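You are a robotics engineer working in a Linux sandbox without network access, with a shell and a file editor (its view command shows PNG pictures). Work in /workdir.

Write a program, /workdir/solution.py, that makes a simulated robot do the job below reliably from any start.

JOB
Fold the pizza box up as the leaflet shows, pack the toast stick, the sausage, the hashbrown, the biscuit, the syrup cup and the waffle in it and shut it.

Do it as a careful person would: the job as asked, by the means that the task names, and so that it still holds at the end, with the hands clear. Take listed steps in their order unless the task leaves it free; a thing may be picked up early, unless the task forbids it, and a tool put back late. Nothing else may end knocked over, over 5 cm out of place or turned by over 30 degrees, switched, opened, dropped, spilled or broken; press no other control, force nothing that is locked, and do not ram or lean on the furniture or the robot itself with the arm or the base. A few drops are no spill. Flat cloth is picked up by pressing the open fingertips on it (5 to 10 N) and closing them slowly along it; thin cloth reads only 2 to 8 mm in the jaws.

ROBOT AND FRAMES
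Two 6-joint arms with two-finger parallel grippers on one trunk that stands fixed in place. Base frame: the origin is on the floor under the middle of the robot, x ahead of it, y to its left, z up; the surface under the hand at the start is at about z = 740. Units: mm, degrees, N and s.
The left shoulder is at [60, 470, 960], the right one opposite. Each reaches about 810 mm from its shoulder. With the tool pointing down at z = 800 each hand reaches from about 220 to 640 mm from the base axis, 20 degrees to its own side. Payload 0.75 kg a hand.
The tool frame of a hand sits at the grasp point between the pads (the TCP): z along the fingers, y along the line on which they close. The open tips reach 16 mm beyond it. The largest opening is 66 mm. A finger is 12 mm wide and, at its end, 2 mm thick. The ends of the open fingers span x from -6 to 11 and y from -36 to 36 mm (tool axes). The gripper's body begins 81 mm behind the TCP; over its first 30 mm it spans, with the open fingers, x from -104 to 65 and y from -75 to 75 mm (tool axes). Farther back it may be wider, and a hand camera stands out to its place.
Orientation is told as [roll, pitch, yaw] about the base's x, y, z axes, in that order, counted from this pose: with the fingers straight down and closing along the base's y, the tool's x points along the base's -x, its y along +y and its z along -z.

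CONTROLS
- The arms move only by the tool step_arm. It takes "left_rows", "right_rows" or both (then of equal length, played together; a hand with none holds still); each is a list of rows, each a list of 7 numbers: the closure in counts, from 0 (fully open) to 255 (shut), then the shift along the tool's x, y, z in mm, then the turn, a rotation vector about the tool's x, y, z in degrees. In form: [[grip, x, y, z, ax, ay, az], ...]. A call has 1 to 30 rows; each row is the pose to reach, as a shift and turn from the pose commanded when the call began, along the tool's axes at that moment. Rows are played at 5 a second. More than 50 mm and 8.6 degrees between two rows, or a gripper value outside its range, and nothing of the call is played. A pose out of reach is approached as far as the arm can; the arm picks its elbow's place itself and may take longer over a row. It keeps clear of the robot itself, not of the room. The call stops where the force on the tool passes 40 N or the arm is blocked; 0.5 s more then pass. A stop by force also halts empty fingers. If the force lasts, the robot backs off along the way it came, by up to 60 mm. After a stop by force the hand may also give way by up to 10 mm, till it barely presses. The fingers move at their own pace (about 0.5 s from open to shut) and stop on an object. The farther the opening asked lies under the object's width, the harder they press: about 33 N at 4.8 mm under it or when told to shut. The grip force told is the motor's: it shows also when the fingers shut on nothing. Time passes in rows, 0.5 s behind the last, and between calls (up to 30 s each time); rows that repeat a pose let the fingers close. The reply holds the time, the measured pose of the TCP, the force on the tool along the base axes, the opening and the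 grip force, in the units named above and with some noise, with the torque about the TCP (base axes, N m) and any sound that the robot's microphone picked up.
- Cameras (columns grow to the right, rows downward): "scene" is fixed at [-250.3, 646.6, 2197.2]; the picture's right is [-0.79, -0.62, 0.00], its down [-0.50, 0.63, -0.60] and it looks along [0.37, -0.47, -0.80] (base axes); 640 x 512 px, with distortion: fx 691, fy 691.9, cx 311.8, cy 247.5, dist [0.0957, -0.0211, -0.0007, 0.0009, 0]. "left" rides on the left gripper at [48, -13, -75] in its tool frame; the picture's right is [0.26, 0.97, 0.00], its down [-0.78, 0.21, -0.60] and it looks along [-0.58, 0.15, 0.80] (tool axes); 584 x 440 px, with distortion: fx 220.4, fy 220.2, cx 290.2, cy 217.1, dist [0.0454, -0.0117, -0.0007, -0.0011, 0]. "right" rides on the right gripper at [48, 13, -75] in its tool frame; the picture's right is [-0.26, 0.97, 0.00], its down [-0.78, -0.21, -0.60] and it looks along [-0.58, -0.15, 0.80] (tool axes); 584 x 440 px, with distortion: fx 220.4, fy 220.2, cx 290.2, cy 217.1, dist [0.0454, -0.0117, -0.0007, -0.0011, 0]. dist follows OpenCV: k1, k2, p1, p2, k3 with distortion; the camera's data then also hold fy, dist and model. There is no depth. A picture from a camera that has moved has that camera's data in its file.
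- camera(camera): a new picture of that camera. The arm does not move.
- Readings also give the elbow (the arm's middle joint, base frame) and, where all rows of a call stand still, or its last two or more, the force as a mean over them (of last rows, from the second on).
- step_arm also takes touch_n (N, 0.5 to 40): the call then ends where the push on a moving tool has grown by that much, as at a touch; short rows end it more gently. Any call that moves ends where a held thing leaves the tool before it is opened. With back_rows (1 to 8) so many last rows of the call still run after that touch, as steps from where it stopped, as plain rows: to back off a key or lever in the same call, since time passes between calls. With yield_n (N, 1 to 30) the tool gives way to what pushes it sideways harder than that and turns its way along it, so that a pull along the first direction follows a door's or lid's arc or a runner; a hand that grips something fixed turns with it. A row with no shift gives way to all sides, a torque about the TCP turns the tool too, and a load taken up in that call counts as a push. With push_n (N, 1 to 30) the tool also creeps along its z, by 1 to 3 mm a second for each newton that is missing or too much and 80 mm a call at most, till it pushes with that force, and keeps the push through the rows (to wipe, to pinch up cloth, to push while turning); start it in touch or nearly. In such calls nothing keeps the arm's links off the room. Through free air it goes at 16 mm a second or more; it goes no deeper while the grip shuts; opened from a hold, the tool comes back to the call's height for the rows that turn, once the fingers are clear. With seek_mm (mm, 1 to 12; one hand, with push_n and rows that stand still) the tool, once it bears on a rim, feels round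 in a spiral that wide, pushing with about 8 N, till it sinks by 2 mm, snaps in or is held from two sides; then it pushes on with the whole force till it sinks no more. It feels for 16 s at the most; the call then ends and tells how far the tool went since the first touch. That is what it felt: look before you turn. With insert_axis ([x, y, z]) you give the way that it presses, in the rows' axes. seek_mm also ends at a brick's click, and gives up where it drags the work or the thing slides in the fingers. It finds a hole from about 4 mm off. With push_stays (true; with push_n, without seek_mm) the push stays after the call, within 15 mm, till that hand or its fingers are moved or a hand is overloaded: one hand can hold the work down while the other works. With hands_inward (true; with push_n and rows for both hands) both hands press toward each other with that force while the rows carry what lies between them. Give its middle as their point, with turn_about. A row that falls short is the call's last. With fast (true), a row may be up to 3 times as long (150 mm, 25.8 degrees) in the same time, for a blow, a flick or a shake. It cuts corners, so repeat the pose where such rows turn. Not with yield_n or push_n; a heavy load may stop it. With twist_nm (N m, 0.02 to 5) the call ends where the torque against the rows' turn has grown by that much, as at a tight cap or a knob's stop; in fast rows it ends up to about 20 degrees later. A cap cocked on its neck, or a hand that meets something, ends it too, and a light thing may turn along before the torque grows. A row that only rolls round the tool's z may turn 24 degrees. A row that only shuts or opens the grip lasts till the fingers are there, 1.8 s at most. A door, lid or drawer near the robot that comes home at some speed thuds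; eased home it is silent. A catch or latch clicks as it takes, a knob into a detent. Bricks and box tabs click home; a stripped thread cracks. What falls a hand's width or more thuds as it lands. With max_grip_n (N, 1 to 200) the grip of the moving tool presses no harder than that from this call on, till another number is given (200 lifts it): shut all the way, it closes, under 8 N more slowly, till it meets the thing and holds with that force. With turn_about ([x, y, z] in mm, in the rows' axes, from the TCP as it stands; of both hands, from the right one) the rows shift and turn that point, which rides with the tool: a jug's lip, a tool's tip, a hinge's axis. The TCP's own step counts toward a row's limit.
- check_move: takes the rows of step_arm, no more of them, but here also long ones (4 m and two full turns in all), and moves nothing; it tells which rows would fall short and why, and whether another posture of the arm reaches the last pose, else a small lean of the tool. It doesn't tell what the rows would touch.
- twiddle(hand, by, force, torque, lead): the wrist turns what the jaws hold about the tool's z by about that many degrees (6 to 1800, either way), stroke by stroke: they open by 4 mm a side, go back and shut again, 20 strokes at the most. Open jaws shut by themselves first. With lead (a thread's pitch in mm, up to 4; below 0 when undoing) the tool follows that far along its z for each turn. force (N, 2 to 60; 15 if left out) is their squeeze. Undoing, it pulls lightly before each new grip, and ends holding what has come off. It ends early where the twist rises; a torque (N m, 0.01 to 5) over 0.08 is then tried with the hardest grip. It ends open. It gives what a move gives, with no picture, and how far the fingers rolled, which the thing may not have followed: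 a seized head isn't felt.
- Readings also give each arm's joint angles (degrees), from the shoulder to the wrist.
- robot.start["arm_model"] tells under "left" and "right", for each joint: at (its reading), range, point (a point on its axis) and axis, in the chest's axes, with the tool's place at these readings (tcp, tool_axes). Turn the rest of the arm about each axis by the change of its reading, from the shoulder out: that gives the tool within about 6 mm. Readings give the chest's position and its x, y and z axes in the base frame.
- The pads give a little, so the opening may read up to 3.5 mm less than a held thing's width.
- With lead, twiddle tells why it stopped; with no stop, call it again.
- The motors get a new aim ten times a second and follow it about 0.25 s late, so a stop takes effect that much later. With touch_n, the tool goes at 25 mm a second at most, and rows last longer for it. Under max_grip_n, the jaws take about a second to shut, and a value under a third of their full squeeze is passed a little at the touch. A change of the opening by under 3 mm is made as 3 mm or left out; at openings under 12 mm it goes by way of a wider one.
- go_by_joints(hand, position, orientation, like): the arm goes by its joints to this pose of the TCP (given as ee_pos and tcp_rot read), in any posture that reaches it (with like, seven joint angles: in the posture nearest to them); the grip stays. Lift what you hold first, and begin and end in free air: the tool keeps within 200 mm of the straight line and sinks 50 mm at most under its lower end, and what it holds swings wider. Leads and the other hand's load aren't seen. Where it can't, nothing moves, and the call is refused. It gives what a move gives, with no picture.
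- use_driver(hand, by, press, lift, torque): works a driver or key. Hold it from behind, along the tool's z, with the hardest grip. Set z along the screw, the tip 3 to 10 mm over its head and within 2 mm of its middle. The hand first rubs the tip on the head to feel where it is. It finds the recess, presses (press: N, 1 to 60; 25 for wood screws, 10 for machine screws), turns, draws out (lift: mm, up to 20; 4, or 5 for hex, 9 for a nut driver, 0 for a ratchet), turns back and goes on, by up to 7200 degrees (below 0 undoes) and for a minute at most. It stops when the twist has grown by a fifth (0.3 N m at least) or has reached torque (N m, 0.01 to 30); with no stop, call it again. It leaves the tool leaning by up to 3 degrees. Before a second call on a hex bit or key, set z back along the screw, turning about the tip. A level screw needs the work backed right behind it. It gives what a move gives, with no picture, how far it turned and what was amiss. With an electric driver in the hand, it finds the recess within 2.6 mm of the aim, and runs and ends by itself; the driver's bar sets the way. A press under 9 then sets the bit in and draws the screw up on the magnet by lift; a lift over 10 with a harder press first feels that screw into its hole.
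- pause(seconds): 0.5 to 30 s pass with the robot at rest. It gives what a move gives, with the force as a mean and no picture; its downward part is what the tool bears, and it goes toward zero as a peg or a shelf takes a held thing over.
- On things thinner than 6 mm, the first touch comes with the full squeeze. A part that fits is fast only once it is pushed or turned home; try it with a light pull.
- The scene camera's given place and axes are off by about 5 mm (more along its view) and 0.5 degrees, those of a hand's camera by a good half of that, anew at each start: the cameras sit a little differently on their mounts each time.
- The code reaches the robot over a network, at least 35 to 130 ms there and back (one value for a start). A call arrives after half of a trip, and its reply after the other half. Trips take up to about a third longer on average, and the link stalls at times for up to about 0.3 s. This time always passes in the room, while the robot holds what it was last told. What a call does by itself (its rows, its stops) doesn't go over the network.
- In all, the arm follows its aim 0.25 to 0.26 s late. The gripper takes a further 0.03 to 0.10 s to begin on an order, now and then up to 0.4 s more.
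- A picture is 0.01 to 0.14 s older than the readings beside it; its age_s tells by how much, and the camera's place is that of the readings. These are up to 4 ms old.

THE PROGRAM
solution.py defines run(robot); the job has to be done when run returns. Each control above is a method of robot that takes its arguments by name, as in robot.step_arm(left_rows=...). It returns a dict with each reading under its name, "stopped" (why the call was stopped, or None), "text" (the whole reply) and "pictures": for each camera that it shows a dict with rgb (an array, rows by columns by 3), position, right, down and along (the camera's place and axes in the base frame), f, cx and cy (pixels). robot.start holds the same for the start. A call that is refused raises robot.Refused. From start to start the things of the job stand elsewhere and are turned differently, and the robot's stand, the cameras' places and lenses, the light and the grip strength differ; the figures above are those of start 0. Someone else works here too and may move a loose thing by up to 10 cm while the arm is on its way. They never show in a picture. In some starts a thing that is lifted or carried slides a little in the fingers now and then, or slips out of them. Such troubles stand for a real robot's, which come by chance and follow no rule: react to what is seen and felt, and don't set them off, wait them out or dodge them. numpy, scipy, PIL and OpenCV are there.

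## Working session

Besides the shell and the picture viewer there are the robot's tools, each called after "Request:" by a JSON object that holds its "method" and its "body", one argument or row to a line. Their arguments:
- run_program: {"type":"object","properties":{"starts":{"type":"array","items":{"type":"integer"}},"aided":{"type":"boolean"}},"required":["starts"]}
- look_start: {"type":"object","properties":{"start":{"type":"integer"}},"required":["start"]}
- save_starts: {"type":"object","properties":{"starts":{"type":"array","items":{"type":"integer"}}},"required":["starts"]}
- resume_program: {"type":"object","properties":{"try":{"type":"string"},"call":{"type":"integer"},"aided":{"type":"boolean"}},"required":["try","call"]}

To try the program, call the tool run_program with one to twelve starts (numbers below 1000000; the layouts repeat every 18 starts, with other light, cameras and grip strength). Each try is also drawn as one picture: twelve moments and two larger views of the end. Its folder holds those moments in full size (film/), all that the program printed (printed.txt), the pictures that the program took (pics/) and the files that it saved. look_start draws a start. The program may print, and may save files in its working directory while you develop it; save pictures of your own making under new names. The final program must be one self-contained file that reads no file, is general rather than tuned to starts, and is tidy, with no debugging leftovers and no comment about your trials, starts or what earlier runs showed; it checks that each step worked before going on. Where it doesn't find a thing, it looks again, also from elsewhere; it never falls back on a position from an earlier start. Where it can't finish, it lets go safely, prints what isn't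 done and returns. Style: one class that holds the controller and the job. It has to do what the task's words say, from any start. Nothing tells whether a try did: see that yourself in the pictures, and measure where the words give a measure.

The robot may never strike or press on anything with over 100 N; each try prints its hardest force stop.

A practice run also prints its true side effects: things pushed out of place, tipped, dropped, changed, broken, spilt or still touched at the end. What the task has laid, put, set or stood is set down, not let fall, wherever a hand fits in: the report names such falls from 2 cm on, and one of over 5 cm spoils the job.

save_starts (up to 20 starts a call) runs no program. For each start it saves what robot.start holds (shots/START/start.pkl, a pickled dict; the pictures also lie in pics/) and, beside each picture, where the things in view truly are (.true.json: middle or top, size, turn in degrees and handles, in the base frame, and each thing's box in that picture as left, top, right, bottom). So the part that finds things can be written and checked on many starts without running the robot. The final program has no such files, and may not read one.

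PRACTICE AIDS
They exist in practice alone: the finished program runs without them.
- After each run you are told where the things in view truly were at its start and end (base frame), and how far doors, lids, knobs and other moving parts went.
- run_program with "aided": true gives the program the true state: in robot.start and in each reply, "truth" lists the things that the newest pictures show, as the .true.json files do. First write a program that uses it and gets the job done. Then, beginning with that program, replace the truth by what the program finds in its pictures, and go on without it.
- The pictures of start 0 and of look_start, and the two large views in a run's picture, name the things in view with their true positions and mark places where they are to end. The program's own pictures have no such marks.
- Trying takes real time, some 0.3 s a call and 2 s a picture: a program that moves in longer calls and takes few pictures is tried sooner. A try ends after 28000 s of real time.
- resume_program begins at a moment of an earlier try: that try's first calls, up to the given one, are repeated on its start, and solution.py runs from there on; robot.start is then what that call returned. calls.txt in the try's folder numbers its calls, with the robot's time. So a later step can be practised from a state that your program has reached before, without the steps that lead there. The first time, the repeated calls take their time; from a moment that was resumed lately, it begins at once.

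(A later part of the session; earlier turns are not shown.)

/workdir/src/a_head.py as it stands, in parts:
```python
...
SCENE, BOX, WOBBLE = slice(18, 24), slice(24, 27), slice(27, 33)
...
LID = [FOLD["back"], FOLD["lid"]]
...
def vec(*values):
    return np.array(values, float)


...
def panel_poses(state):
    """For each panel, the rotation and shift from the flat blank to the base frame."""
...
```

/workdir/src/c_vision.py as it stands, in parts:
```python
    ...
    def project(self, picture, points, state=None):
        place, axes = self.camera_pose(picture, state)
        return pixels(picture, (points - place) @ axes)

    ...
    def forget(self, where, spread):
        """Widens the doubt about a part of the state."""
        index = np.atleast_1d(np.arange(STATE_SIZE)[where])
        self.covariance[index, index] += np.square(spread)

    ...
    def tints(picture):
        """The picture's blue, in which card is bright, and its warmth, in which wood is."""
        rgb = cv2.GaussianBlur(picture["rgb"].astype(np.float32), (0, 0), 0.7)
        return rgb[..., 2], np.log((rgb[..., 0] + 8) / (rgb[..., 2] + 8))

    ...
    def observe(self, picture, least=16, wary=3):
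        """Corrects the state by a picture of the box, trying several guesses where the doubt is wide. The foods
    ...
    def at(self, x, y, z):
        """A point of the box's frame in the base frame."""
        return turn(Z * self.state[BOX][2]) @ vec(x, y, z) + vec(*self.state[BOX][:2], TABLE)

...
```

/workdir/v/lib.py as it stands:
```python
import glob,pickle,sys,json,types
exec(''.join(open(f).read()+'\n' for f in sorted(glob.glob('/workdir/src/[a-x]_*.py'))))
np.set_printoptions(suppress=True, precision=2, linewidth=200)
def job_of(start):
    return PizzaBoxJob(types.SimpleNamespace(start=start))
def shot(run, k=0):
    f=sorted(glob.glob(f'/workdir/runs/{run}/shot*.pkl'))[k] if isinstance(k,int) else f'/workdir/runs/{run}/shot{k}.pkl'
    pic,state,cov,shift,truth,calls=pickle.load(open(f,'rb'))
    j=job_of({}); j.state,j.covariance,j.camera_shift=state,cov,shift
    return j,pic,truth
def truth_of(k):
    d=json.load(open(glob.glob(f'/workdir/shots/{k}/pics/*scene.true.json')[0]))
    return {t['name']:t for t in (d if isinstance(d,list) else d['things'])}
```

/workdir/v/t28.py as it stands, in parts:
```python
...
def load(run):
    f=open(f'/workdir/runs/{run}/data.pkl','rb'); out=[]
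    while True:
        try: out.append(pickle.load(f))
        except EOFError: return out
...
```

```bash
cd /workdir; n=$(grep 'MARK stage7' runs/083_start310/log.txt | sed -E 's/\[([0-9]+).*/\1/'); awk -F'[][ ]' -v n=$n '$2>=n' runs/083_start310/log.txt | grep -v -E 'spot (saus|hash|bisc|syr|waf)' | sed -E 's/ +/ /g; s/ (NFE|FFE|near|far|front|top|inner|NBE|FBE|NW|FW|flap|back|lid)=[0-9~/na]+//g' | cut -c1-170 | head -50
```

```text
[758 1614s] look scene 87/0 d [ 11.3 -46.8 0.6]
[758 1614s] look right 48/0 d [7.6 3.5 0.4]
[758 1614s] look scene 89/0 d [ 12.6 -46.9 1.6]
[758 1614s] MARK stage7 call 758
[760 1626s] look scene 89/0 d [ 12.5 -47. 1.5]
[760 1626s] spot toast stick scene 1.03 at [162.1 427.3 12. ] -12 err [5. 1.] 0.0 2 tilt 0 
[760 1626s] plan 57 toast stick left [180. 0. 0.] [180. 0. 0.] [-10.4 195.4 0. ]
[762 1643s] spot toast stick left 1.02 at [162.2 428.6 12. ] -12 err [5. 2.2] 0.0 2 tilt 0 
[767 1654s] gripped toast stick tip [162.5 428.7 16. ] err [0.3 0.2 0. ] w 25.7 gf 5.0 F [ 1.1 -0.7 0.2] box (390, -116, 741, 5, 0)
[775 1667s] lowered toast stick tip [-10.2 193.5 10. ] err [ 0.2 -1.9 4.5] w 25.9 gf 5.5 F [-1.3 3.5 3.8] box (390, -116, 741, 5, 0)
[779 1672s] spot toast stick left 0.63 at [-14.3 194.6 0. ] -45 err [ 5.2 -0.2] 0.0 0 tilt 39 
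[781 1679s] look scene 90/0 d [ 12.5 -47. 1.4]
[781 1679s] spot toast stick scene 0.48 at [-14.3 195.8 0. ] -45 err [5.2 1. ] 0.0 0 tilt 39 
[784 1698s] spot toast stick left 0.35 at [ 52.8 189. 0. ] 35 err [72.7 1.8] 0.0 81 tilt 39 
[786 1701s] spot toast stick left 0.45 at [174. 281.9 12. ] 62 err [182.7 107.6] 12.0 -72 tilt 39 
[788 1704s] spot toast stick left 0.46 at [150.8 276.5 12. ] 65 err [160.2 99.8] 12.0 -69 tilt 39 
[788 1704s] RETRY pack_next the toast stick can't be found
[792 1714s] look scene 92/0 d [ 12.5 -46.9 1.4]
[793 1714s] look scene 94/0 d [ 12.5 -46.8 1.4]
[793 1714s] spot toast stick scene 0.48 at [-14.4 195.7 0. ] -45 err [5.2 1. ] 0.0 0 tilt 39 
[796 1738s] spot toast stick left 0.34 at [ 53.8 187.7 0. ] 35 err [74. 0.7] 0.0 81 tilt 39 
[798 1741s] spot toast stick left 0.46 at [174.2 284.3 12. ] 65 err [182.7 110.2] 12.0 -69 tilt 39 
[800 1744s] spot toast stick left 0.46 at [152. 277.6 12. ] 65 err [161.5 101. ] 12.0 -69 tilt 39 
[800 1744s] RETRY pack_next the toast stick can't be found
[804 1754s] look scene 93/0 d [ 12.5 -46.8 1.4]
[805 1754s] look scene 93/0 d [ 12.4 -46.7 1.4]
[805 1754s] spot toast stick scene 0.48 at [-14.5 195.5 0. ] -45 err [5.2 1. ] 0.0 0 tilt 39 
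[808 1773s] spot toast stick left 0.34 at [ 53.8 188.9 0. ] 35 err [73.9 2.1] 0.0 81 tilt 39 
[810 1776s] spot toast stick left 0.46 at [174. 284.4 12. ] 65 err [182.7 110.3] 12.0 -69 tilt 39 
[812 1779s] spot toast stick left 0.47 at [151.9 277.5 12. ] 65 err [161.5 101. ] 12.0 -69 tilt 39 
[812 1779s] RETRY pack_next the toast stick can't be found
[816 1788s] look scene 94/0 d [ 12.5 -46.7 1.4]
[817 1788s] look scene 96/0 d [ 12.4 -46.7 1.3]
[817 1788s] spot toast stick scene 0.48 at [-14.7 195.5 0. ] -42 err [5.2 1. ] 0.0 3 tilt 39 
[820 1808s] spot toast stick left 0.36 at [ 53.8 190.2 0. ] 35 err [73.9 3.3] 0.0 81 tilt 39 
[822 1811s] spot toast stick left 0.49 at [163.6 284.5 12. ] 47 err [172.7 109. ] 12.0 -87 tilt 39 
[824 1814s] spot toast stick left 0.47 at [150.2 276.6 12. ] 65 err [160.2 99.8] 12.0 -69 tilt 39 
[824 1814s] RETRY pack_next the toast stick can't be found
[826 1818s] Traceback (most recent call last):
<run_path>.Failed: the toast stick can't be found
[828 1822s] MARK end call 828
```

```bash
cd /workdir; grep -E '^\[(74[5-9]|75[0-9]) ' runs/083_start310/log.txt | grep look | cut -c1-140; ls runs/083_start310 | grep -E '^(ov_07[56]|shot07[456])' | tr '\n' ' '; python3 - <<'E'
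import cv2,numpy as np,glob,pickle
a=cv2.imread('runs/083_start310/ov_0760_look.png'); b=cv2.imread('runs/083_start310/ov_0781_look.png')
cv2.imwrite('v/a.png',np.hstack([cv2.resize(a,(900,720)),cv2.resize(b,(900,720))]))
E
```

```text
[750 1590s] look scene 89/0 d [ 12.6 -46.9   1.6] back=36~5/nan lid=32~14/nan
[753 1599s] look scene 33/0 d [-8.3  7.6  6.5] back=53~5/nan lid=43~12/32 NW=97~2/92
[755 1606s] look right 48/0 d [7.6 3.5 0.4] back=34~4/38 lid=30~15/32 FBE=92~2/96 NBE=92~2/96 NW=97~2/92
[758 1614s] look scene 87/0 d [ 11.3 -46.8   0.6] back=53~5/38 lid=45~9/32 FBE=92~2/96 NBE=92~2/96 NW=97~2/92
[758 1614s] look right 48/0 d [7.6 3.5 0.4] back=34~4/38 lid=30~15/32 FBE=92~2/96 NBE=92~2/96 NW=97~2/92
[758 1614s] look scene 89/0 d [ 12.6 -46.9   1.6] back=36~5/38 lid=32~14/32 FBE=92~2/96 NBE=92~2/96 NW=97~2/92
ov_0750_look.png ov_0753_look.png ov_0755_look.png ov_0758_look.png ov_0760_look.png shot0750.pkl shot0753.pkl shot0755.pkl shot0758.pkl shot0760.pkl shot0762.pkl 
```

View /workdir/v/a.png

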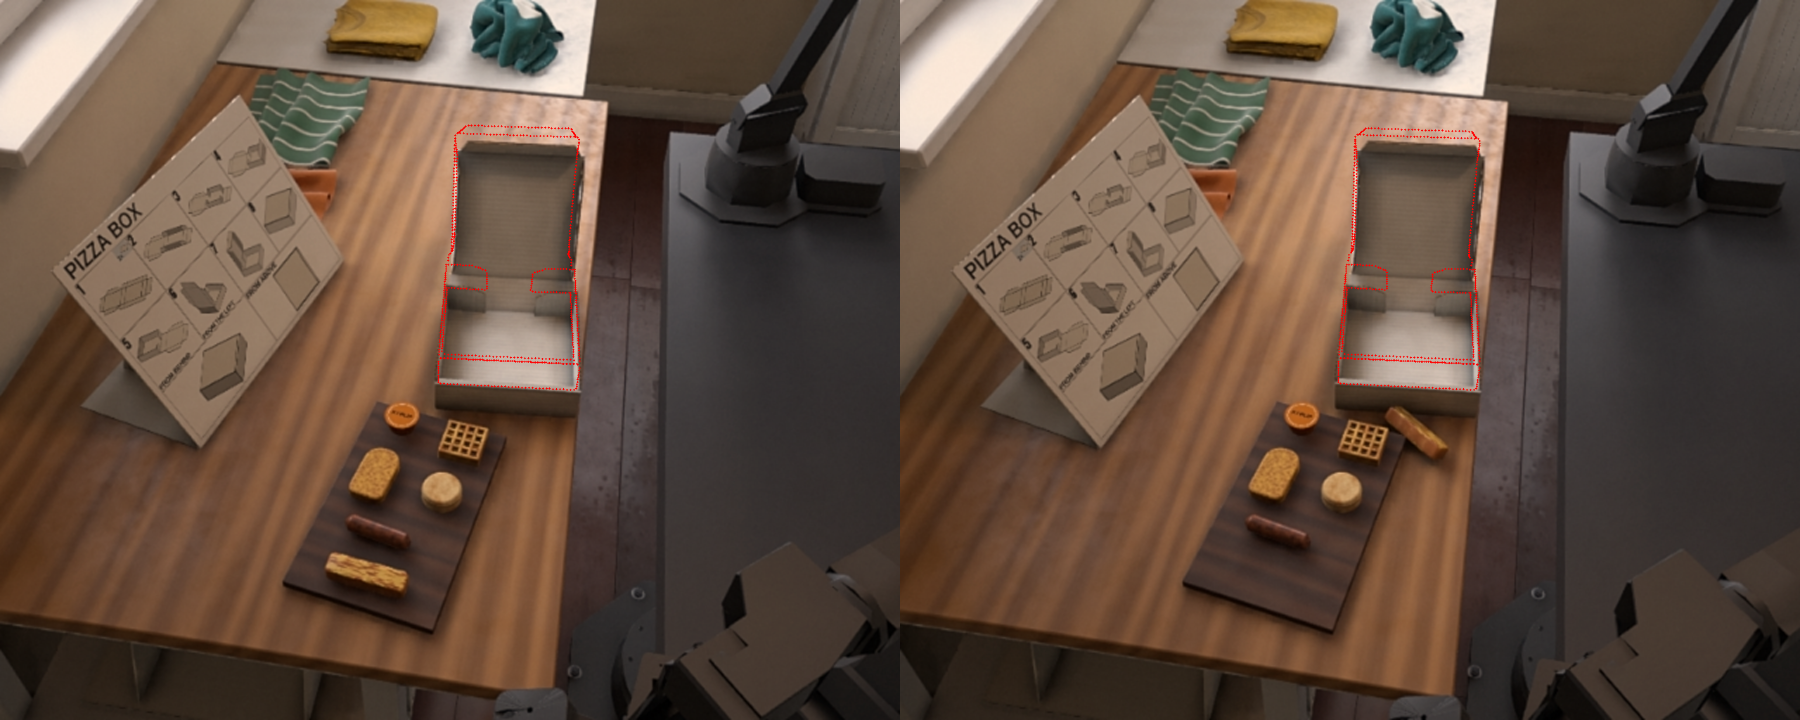

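```bash
cd /workdir; sed -n '1,/def map_table/p' src/c_vision.py | sed -n '/def learn_colours/,/def calibrate/p'; grep -n -E '^(PALE|WARM)' src/a_head.py; cat > v/t54.py <<'E'
exec(open('/workdir/v/lib.py').read())
m=pickle.load(open('/workdir/runs/083_start310/mark_stage7.pkl','rb'))
m1=pickle.load(open('/workdir/runs/083_start310/mark_stage1.pkl','rb'))
print('board',m1['things']['board'],m['things']['board'],pickle.load(open('/workdir/runs/083_start310/mark_end.pkl','rb'))['things']['board'], m['gains'], m['wood'])
j,pic,truth=shot('083_start310','0750')
j.things=m['things']; j.seen=lambda p,f: print(f.right,f.wrong,f.state[BOX],f.state[LID])
print(j.state[BOX], truth['pizza box']['centre'], np.sqrt(np.diag(j.covariance))[BOX])
j.covariance[BOX,:]=0; j.covariance[:,BOX]=0; j.forget(BOX,[6,6,2])
j.observe(pic,0); 
b,w=j.tints(pic)
for name,p in (('front wall',j.at(0,104,28)),('floor',j.at(0,0,3)),('table ahead',j.at(-60,130,0)),('table side',j.at(140,0,0)),('table behind',j.at(150,-200,0))):
    u=j.project(pic,p[None])[0].astype(int); print(name,u,pic['rgb'][u[1],u[0]],b[u[1],u[0]].round(),w[u[1],u[0]].round(2))
r,s=panel_poses(j.state)['lid']; u=j.project(pic,(r@vec(0,-250,3)+s)[None])[0].astype(int); print('lid',pic['rgb'][u[1],u[0]],w[u[1],u[0]].round(2))
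cv2.imwrite('/workdir/v/a.png',np.hstack([cv2.resize(np.uint8(np.clip(x[60:330,280:450],0,255)),None,fx=3,fy=3) for x in (b*1.5,w*200)]))
E
python3 v/t54.py
```

```text
    def learn_colours(self, pictures):
        """Balances a camera's white on the card, in these pictures too, and notes the colour of the table's wood."""
        name = pictures[0]["name"]
        card = np.concatenate([p["rgb"][self.silhouette(p, self.state, PANELS) > 0] for p in pictures]).astype(float)
        card = card[(card.min(1) > 70) & (card.max(1) < 250) & (card[:, 0] < 1.6 * card[:, 2])]
        if len(card) < 500:
            raise Failed(f"the {name} camera doesn't see the box")
        gains = CARD_COLOUR * np.median(card[:, 1:2] / card, 0)
        self.gains[name] = self.gains.get(name, 1) * gains
        for picture in pictures:
            picture["rgb"] = tinted(picture["rgb"], gains)
        colours = np.array([self.colours(picture["rgb"], 1.5) for picture in pictures])
        wooden = (colours[..., 0] > 0.25) & (colours[..., 1] > 0.3) & (colours[..., 2] > np.log(50))
        self.wood[name] = np.median(colours[wooden], 0)

    def calibrate(self, pictures):
49:PALE, WARM = 0.39, 0.5  # the log of red over blue is under the one on card and over the other on wood
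board [492.5  166.25 740.   171.  ] [492.5  166.25 740.   171.  ] [497.5  166.25 740.   171.  ] {'scene': array([1.07, 1.  , 0.93]), 'right': array([1.12, 1.  , 0.92]), 'left': array([1.12, 1.  , 0.9 ])} {'scene': array([0.36, 0.35, 4.48], dtype=float32), 'right': array([0.38, 0.43, 4.62], dtype=float32), 'left': array([0.37, 0.41, 4.46], dtype=float32)}
[ 397.09 -115.37    5.38] [390.0, -116.0, 741.0] [40.48 40.48 12.17]
98 0 [ 396.36 -112.94    5.59] [51.65 32.78]
front wall [359 285] [65 48 34] 34.0 0.55
floor [360 255] [198 182 170] 170.0 0.15
table ahead [389 307] [94 59 34] 34.0 0.89
table side [292 252] [164 117  82] 82.0 0.65
table behind [296 188] [177 133  96] 97.0 0.57
lid [120 101  84] 0.34
```

View /workdir/v/a.png

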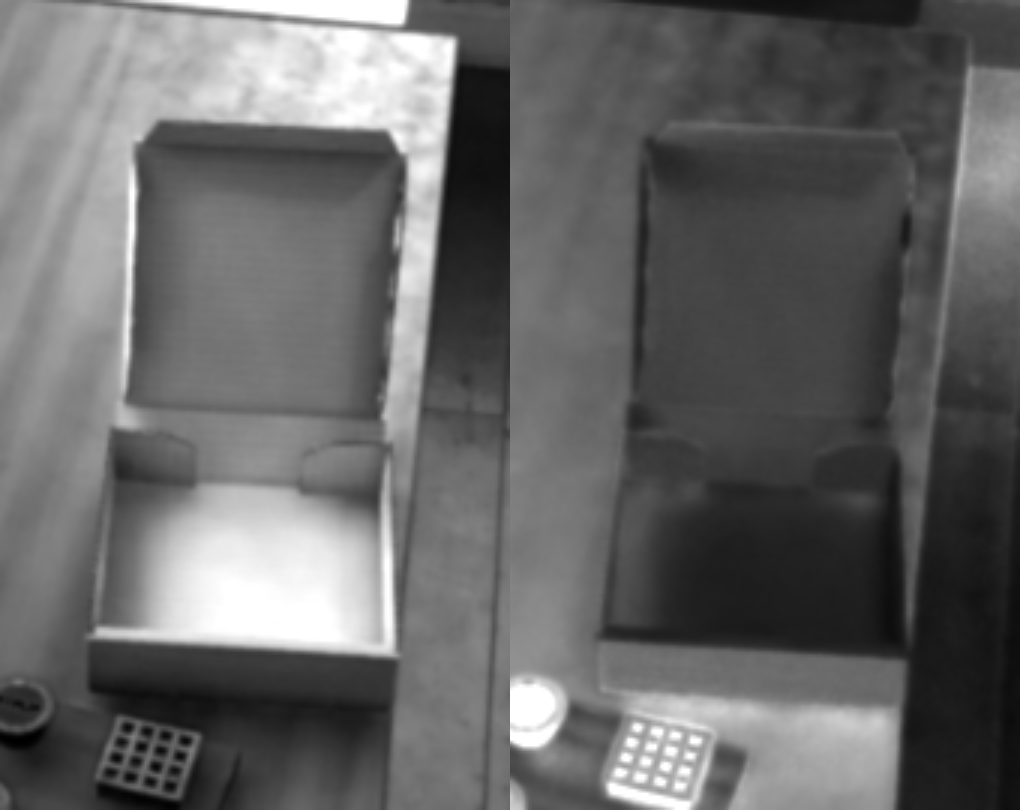

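```bash
cd /workdir; grep -E 'waffle|NOTE|RETRY' runs/083_start305/log.txt | awk -F'[][ ]' '$2>=820' | grep -v 'spot waffle scene' | sed -E 's/ +/ /g; s/ (NFE|FFE|near|far|front|top|inner|NBE|FBE|NW|FW|flap|back|lid)=[0-9~/na]+//g' | cut -c1-170; grep -E 'syrup' runs/083_start305/log.txt | awk -F'[][ ]' '$2>=815' | sed -E 's/ +/ /g; s/ (NFE|FFE|near|far|front|top|inner|NBE|FBE|NW|FW|flap|back|lid)=[0-9~/na]+//g' | cut -c1-150; echo; awk -F'[][ ]' '$2>=540 && $2<=1000' runs/083_start314/log.txt | grep -E '\] (place|crease|RETRY|MARK)' | cut -c1-100
```

```text
[835 1870s] RETRY pack_next the syrup cup isn't where it was
[868 1941s] plan 127 waffle left [180. 40. 0.] [ 0. 40. -6.4] [51. 40. 3.]
[873 1964s] spot waffle left 1.17 at [271.2 260.7 12. ] 9 err [0.5 4.2] 0.0 0 tilt 0 
[879 1976s] gripped waffle tip [274.4 260.8 21.3] err [ 1.9 -0.1 2.5] w 45.8 gf 4.8 F [ 2. -0.6 1.4] box (389, -72, 741, 6, 0)
[889 1996s] lowered waffle tip [56.2 31.9 35.1] err [ 3.4 -9.2 20.7] w 45.4 gf 2.9 F [-0.6 -4.3 16.8] box (389, -72, 742, 6, 0)
[893 2002s] spot waffle left 1.21 at [53.7 46.2 3. ] 3 err [-0.5 4.3] 0.0 1 tilt 0 
[819 1848s] gripped syrup cup tip [272.2 351.2 17.8] err [0.2 1. 0.3] w 42.1 gf 2.6 F [ 1.4 -0.6 0. ] box (389, -72, 741, 6, 0)
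[826 1860s] lowered syrup cup tip [-5. 21.9 8.1] err [-0.6 0.4 -2. ] w 42.0 gf 2.3 F [ 0.1 0.7 -0.8] box (389, -72, 741, 6, 0)
[830 1866s] spot syrup cup left 0.49 at [-4.6 24.1 3. ] -6 err [5.4 2.3] 0.0 -4 tilt 0 
[832 1868s] spot syrup cup left 0.28 at [ 33.1 -21.6 3. ] -6 err [ 47.9 -38.9] 0.0 -4 tilt 0 
[834 1870s] spot syrup cup left 0.25 at [ 42.9 -69.2 3. ] -6 err [ 62.9 -85.2] 0.0 -4 tilt 0 
[835 1870s] spot syrup cup scene 0.44 at [-19.2 5.6 3. ] -6 err [ -7.1 -17.7] 0.0 -4 tilt 0 
[835 1870s] RETRY pack_next the syrup cup isn't where it was
[841 1882s] spot syrup cup scene 0.98 at [-8.5 24. 3. ] -5 err [ 1.2 -4. ] 0.0 -4 tilt 0 
[841 1882s] plan 3 syrup cup right [150. 0. 0.] [45. 0. 0.] [-6. 23. 3.]
[846 1902s] spot syrup cup right 1.04 at [-7. 26.4 3. ] -5 err [3. 0.1] 0.0 -4 tilt 0 
[855 1917s] gripped syrup cup tip [-7.4 26.3 6.7] err [-0.3 -0.1 -0.3] w 42.0 gf 2.7 F [-0.7 -0.3 0.4] box (389, -72, 741, 6, 0)
[861 1926s] lowered syrup cup tip [-2.6 28.5 7.4] err [-0.6 -0.5 -1.1] w 42.0 gf 2.4 F [ 0.2 0.7 -0.8] box (389, -72, 741, 6, 0)
[865 1932s] spot syrup cup right 1.17 at [-0.6 30.1 3. ] -5 err [3. 0.5] 0.0 6 tilt 0 
[870 1950s] spot syrup cup left 0.44 at [-2. 29.1 3. ] -5 err [-1.1 4.5] 0.0 6 tilt 0 

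[547 1132s] MARK stage5 call 547
[547 1132s] place [   0. -108.   18.] 52 31 now 56 room 19
[553 1147s] place [0. 0. 0.] 32 32 now 32 room 20
[555 1153s] crease near wing -305 -1 0 46.0 0
[571 1180s] crease near wing -305 -1 0 46.0 0
[588 1208s] crease near wing -305 -1 0 46.0 0
[606 1238s] crease near wing -305 -1 0 46.0 -1
[606 1238s] RETRY fold_easiest the near wing panel doesn't stand
[610 1245s] place [0. 0. 0.] 46 36 now 46 room 23
[612 1251s] crease far wing -305 1 0 46.0 0
[626 1275s] crease far wing -305 1 0 46.0 0
[641 1300s] crease far wing -305 1 0 46.0 -2
[657 1326s] crease far wing -305 1 0 46.0 -2
[657 1326s] RETRY fold_easiest the far wing panel doesn't stand
[661 1334s] place [-12. -48.  -6.] 58 40 now 61 room 20
[667 1349s] place [0. 0. 0.] 40 40 now 40 room 21
[669 1356s] crease far wing -265 1 0 46.0 -1
[685 1382s] crease far wing -265 1 0 46.0 -1
[704 1412s] crease far wing -265 1 0 46.0 3
[721 1440s] crease far wing -265 1 0 46.0 14
[737 1465s] crease far wing -265 1 0 46.0 36
[752 1490s] crease far wing -265 1 0 46.0 71
[764 1526s] crease far wing -265 1 0 46.0 98
[764 1526s] MARK far_wing call 764
[764 1526s] place [24. 48. 12.] 58 39 now 219 room 23
[770 1541s] place [0. 0. 0.] 40 40 now 40 room 25
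[772 1547s] crease near wing -265 -1 0 46.0 0
[790 1575s] crease near wing -265 -1 0 46.0 -1
[806 1602s] crease near wing -265 -1 0 46.0 -1
[821 1627s] crease near wing -265 -1 0 46.0 0
[821 1627s] RETRY fold_easiest the near wing panel doesn't stand
[825 1635s] place [0. 0. 0.] 55 45 now 55 room 28
[827 1641s] crease near wing -305 -1 0 46.0 -1
[843 1667s] crease near wing -305 -1 0 46.0 1
[859 1693s] crease near wing -305 -1 0 46.0 0
[874 1718s] crease near wing -305 -1 0 46.0 -1
[874 1718s] RETRY fold_easiest the near wing panel doesn't stand
[878 1725s] place [0. 0. 0.] 73 53 now 73 room 28
[880 1731s] crease near wing -265 -1 0 46.0 -1
[896 1758s] crease near wing -265 -1 0 46.0 0
[912 1784s] crease near wing -265 -1 0 46.0 0
[927 1809s] crease near wing -265 -1 0 46.0 2
[927 1809s] RETRY fold_easiest the near wing panel doesn't stand
[931 1816s] place [24. 24.  0.] 77 57 now 88 room 17
[937 1832s] place [0. 0. 0.] 57 57 now 57 room 15
[939 1838s] crease near wing -225 -1 0 46.0 2
[956 1866s] crease near wing -225 -1 0 46.0 15
[971 1890s] crease near wing -225 -1 0 46.0 41
[989 1919s] crease near wing -225 -1 0 46.0 79
```

```bash
cd /workdir; sed -n '1,/def retreat/p' src/d_fold.py
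```

```text
    # ------------------------------------------------------------------ folding

    def fingertips(self, hand, sense):
        """Where the pinning fingertip and the working one are."""
        tip, tool = self.pose(hand)
        half = tool[:, 1] * sense * self.opening(hand) / 2
        return tip - half, tip + half

    @staticmethod
    def spanning(pinning, working, down, sense):
        """The pose and opening with the fingertips at two points and the fingers about along `down`."""
        across = unit(working - pinning)
        along = unit(down - across * (down @ across))
        return ((pinning + working) / 2, np.array([np.cross(across * sense, along), across * sense, along]).T,
                np.linalg.norm(working - pinning))

    def crease(self, name, along):
        """A crease that lies on the table, with the hand's easiest way of standing astride it."""
        parent, (x, y), axis, _ = PANELS[name]
        y -= 3.4 * (name == "inner")
        origin, out = self.at(*vec(x, y, 0) + np.abs(axis) * along), self.way(*np.cross(Z, axis))
        tilts = (0, 10, -10, 18, -18) if self.angle(name) > FLAT else (0,)
        walled = name in ("inner", "flap")  # the gripper's body leans over the side walls or the wings
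        aside = np.cross(Z, out) * 19 * walled
        options = [Crease(origin + aside * sense, out, sense, tilt, lean)
                   for sense in (1, -1) for tilt in tilts for lean in ((34, 24) if walled else (STEEPEST, 36, 24))]
        return min(options, key=lambda crease: abs(crease.tilt) / 3 - 4 * crease.lean + self.strain(
            "right", [self.astride(crease, 5, CARD, lean, 50) for lean in np.linspace(-5, crease.lean, 7)]))

    @staticmethod
    def astride(crease, inset, height, lean, width):
        """The pose with one fingertip that far inside a crease and that high, the other outside it."""
        lean = turn(np.cross(crease.out, Z) * lean)
        across, along = lean @ crease.out, lean @ turn(crease.out * crease.tilt) @ -Z
        side = np.cross(across * crease.sense, along)
        lift = TIP_THICKNESS * max(across[2], 0) + TIP_WIDTH / 2 * abs(side[2])
        return (crease.origin - crease.out * inset + Z * (height + lift) + across * width / 2,
                np.array([side, across * crease.sense, along]).T, width)

    def inset(self, crease):
        """How far inside the crease the pinning fingertip is."""
        return (crease.origin - self.fingertips("right", crease.sense)[0]) @ crease.out

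    def pin(self, crease, inset):
        """Feels for the table with one fingertip and pins the card with the other; returns the lean at
        which the first just clears the table."""
        low = OPEN * np.sin(np.radians(5))
        self.press("right", self.astride(crease, inset, low, -5, OPEN), 12)
        table = self.fingertips("right", crease.sense)[1][2]
        self.bear("right", [self.astride(crease, inset, CARD, lean, OPEN) for lean in (-2.6, 0)], -Z * PIN)
        card = self.fingertips("right", crease.sense)[0][2]
        self.tell(f"table {table - TABLE:.2f} card {card - table:.2f}")
        return np.degrees((table + 0.6 - card) / (OPEN - 4))

    def pinned(self, crease, inset, steps, push=PIN, pull=0.0, tighter=0.0, speed=7.0):
        """With one fingertip pressed on the card, goes through these leans and openings. A pull inward
        takes the squeeze off that fingertip, so that it doesn't slide."""
        self.bear("right", [(*self.astride(crease, inset, CARD, lean, width)[:2], width - tighter)
                            for lean, width in steps], -Z * push - crease.out * pull, speed)

    def follow(self, crease, inset):
        """The crease as it lies to the pinning fingertip, wherever that has slid to."""
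        shift = (self.fingertips("right", crease.sense)[0] + crease.out * inset - crease.origin) * [1, 1, 0]
        self.force["right"][:2] = self.load["right"][:2]
        return crease._replace(origin=crease.origin + shift)

    def pinch(self, crease, inset, lean, span, length, push):
        """Shuts the jaws from that span on; tells whether they stop at the panel's edge. A steep
        panel doesn't stop them: it rises along the outer finger."""
        while span > inset + 0.35 * length:
            self.pinned(crease, inset, [(lean, span - 5 * (lean > 20))] * 2, push, pull=2, tighter=10, speed=60)
            self.tell(f"pinch {span:.1f} inset {self.inset(crease):.1f}")
            if self.opening() > span - 8:
                return True
            span = self.opening() - 1
        return False

    def roll(self, crease, inset, leans, length, push):
        """The outer fingertip, which holds the panel's edge, lifts it as the hand rolls over the pinning one."""
        held = self.opening()
        angle = np.arccos(min((held - inset) / length, 1))
        ahead = angle + np.arcsin(inset / length * np.sin(np.radians(leans)))
        spans = held + length * (np.cos(ahead) - np.cos(angle)) - inset * (1 - np.cos(np.radians(leans)))
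        steps = list(zip(leans, spans))
        for part, force in ((steps[:-9], push), (steps[-9:-5], PIN + 3), (steps[-5:], PIN + 1)):
            self.pinned(crease, inset, part, min(push, force), pull=2, tighter=10, speed=60)
        self.peek(f"rolled {leans[-1]:.0f} {spans[-1]:.1f} inset {self.inset(crease):.1f}")

    def raise_panel(self, name, crease, panel):
        """Takes a low panel's edge with one fingertip and rolls it up; tells if it got so steep that it could be leant over."""
        angle, length = self.angle(name), panel.length
        inset, level = min(OPEN - 4 - length * np.cos(np.radians(angle)), 16), -1.5
        self.move("right", self.astride(crease, inset, 12, level if angle > FLAT else -5, OPEN), speed=15)
        self.settle("right")
        if angle > FLAT:
            self.press("right", self.astride(crease, inset, CARD, level, OPEN), PIN)
            self.squeeze, push = 8.5, PIN + 2
        else:
            level = self.pin(crease, inset) - 0.4  # the fingertip holds best at the very foot of the edge
            self.squeeze, push = 13.0, PIN + 9
            self.pinned(crease, inset, [(level, OPEN)] * 2, push)
        inset = self.inset(crease)
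        self.disturb(name, angle + panel.gain)
        self.state[BOX][:2] -= 4 * crease.out[:2]
        lean, steep = level, True
        if self.pinch(crease, inset, level, inset + length * np.cos(np.radians(angle)), length, push):
            lean = crease.lean
            start = [level + 1, level + 3] if angle > FLAT else np.linspace(level + 0.3, 1, 5)
            self.roll(crease, inset, np.r_[start, np.linspace(3.5, lean, 12)], length, push)
            steep = angle > 15 and not self.pinch(crease, inset, lean, self.opening() - 1, length, PIN)
        leant = steep and angle > 15
        if leant:
            self.squeeze = 12.0
            self.pinned(crease, inset, [(max(lean, 20), inset + 6), (crease.lean, 0.67 * inset + 2)], 12,
                        tighter=6, speed=4)
            self.peek("leant")
            self.assume(name, panel.leant, 11)
            self.pinned(crease, inset, [(crease.lean * 0.65, inset + 12), (0, inset + 32)], 8, speed=7)
        else:
            self.pinned(crease, inset, [(max(lean - 5, level), (self.opening() + OPEN) / 2),
                                        (max(lean - 12, level), OPEN), (level, OPEN)], 11, speed=60)
        return self.follow(crease, inset), leant

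    @staticmethod
    def reaching(inset, angle):
        """The lean and opening that put the outer fingertip on a panel that stands at that angle."""
        a, radius = np.radians(angle), 0.7 * inset
        out = inset + TIP_THICKNESS + radius * np.cos(a) + CARD / 2 * np.sin(a)
        up = radius * np.sin(a) - CARD / 2 * (1 + np.cos(a))
        return np.degrees(np.arctan2(up, out)), np.hypot(out, up) - TIP_THICKNESS

    def flatten(self, name, crease, length, last):
        """Pins the card as far inside a raised panel as the jaws span, and holds the panel bent over to an angle."""
        inset = min(length + 4, OPEN - length * np.cos(np.radians(self.state[FOLD[name]])) - 6)
        self.move("right", self.astride(crease, inset, 60, -1, OPEN), self.astride(crease, inset, 8, -1, OPEN), speed=15)
        self.settle("right")
        self.press("right", self.astride(crease, inset, CARD, -1, OPEN), PIN + 7)
        inset = self.inset(crease)
        self.disturb(name, lasting(last, HOLD) - 4)
        sweep = [self.reaching(inset, angle) for angle in np.linspace(85, last, 7)]
        self.squeeze = 15.0
        self.pinned(crease, inset, sweep, PIN + 2, pull=2, speed=6)
        self.peek(f"swept {last:.0f} inset {inset:.1f} {self.inset(crease):.1f}")
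        if self.inset(crease) < inset - 9:  # the pin has slipped, and the box has been drawn in under it
            self.state[BOX][:2] -= 12 * crease.out[:2]
            self.forget(BOX, [14, 14, 2])
        self.call("pause", seconds=HOLD)
        self.pinned(crease, inset, sweep[-2::-1] + [(0, OPEN)], 8, speed=6)
        return self.follow(crease, inset)

    def stand_up(self, name, along):
        """Raises a flat panel and bends it over so far that it springs back to about upright."""
        panel = STANDING[name.split()[-1]]
        bend, sweeps, leant, angles = panel.bend, 0, False, []
        for count in range(14):
            inset = 18 + 1.3 * excess(self.state[FOLD[name]] - 38)  # so that the camera sees the panel's inner face
            try:
                if count:
                    tip, tool, _ = self.astride(self.crease(name, along), (inset + 45) * (inset > 25), 150, 0, OPEN)
                    self.travel("right", self.handy(tip), tool, OPEN, height=TABLE + 62)
                    self.look()
                self.travel("right", *self.astride(self.crease(name, along), inset, 62, 0, OPEN),
                            height=TABLE + (62 if count else 110))
                self.look()
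            except Failed:
                self.relocate()
                self.travel("right", *self.astride(self.crease(name, along), inset, 62, 0, OPEN))
            angle, crease = self.angle(name), self.crease(name, along)
            self.log("crease", name, along, crease.sense, crease.tilt, crease.lean, round(angle))
            if sweeps and angle >= panel.least or (sweeps > 2 or leant and not bend) and (
                    self.state[FOLD[name]] >= panel.least - 4 * sweeps):
                return
            angles.append(self.state[FOLD[name]])
            if count > 2 and angles[-1] < angles[-4] + 5:
                break
            if self.state[FOLD[name]] < 50 or not bend:
                crease, leant = self.raise_panel(name, crease, panel)
            else:
                bend = min(bend + 8 * bool(sweeps and angle), 172)
                crease, sweeps = self.flatten(name, crease, panel.length, bend), sweeps + 1
            inset, width = self.inset(crease), self.width["right"]
            self.move("right", self.astride(crease, inset, 8, 0, width),
                      self.astride(crease, inset + (OPEN - width) / 2, 14, 0, OPEN), speed=15)
        raise Failed(f"the {name} panel doesn't stand")

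    def retreat(self, hand):
```

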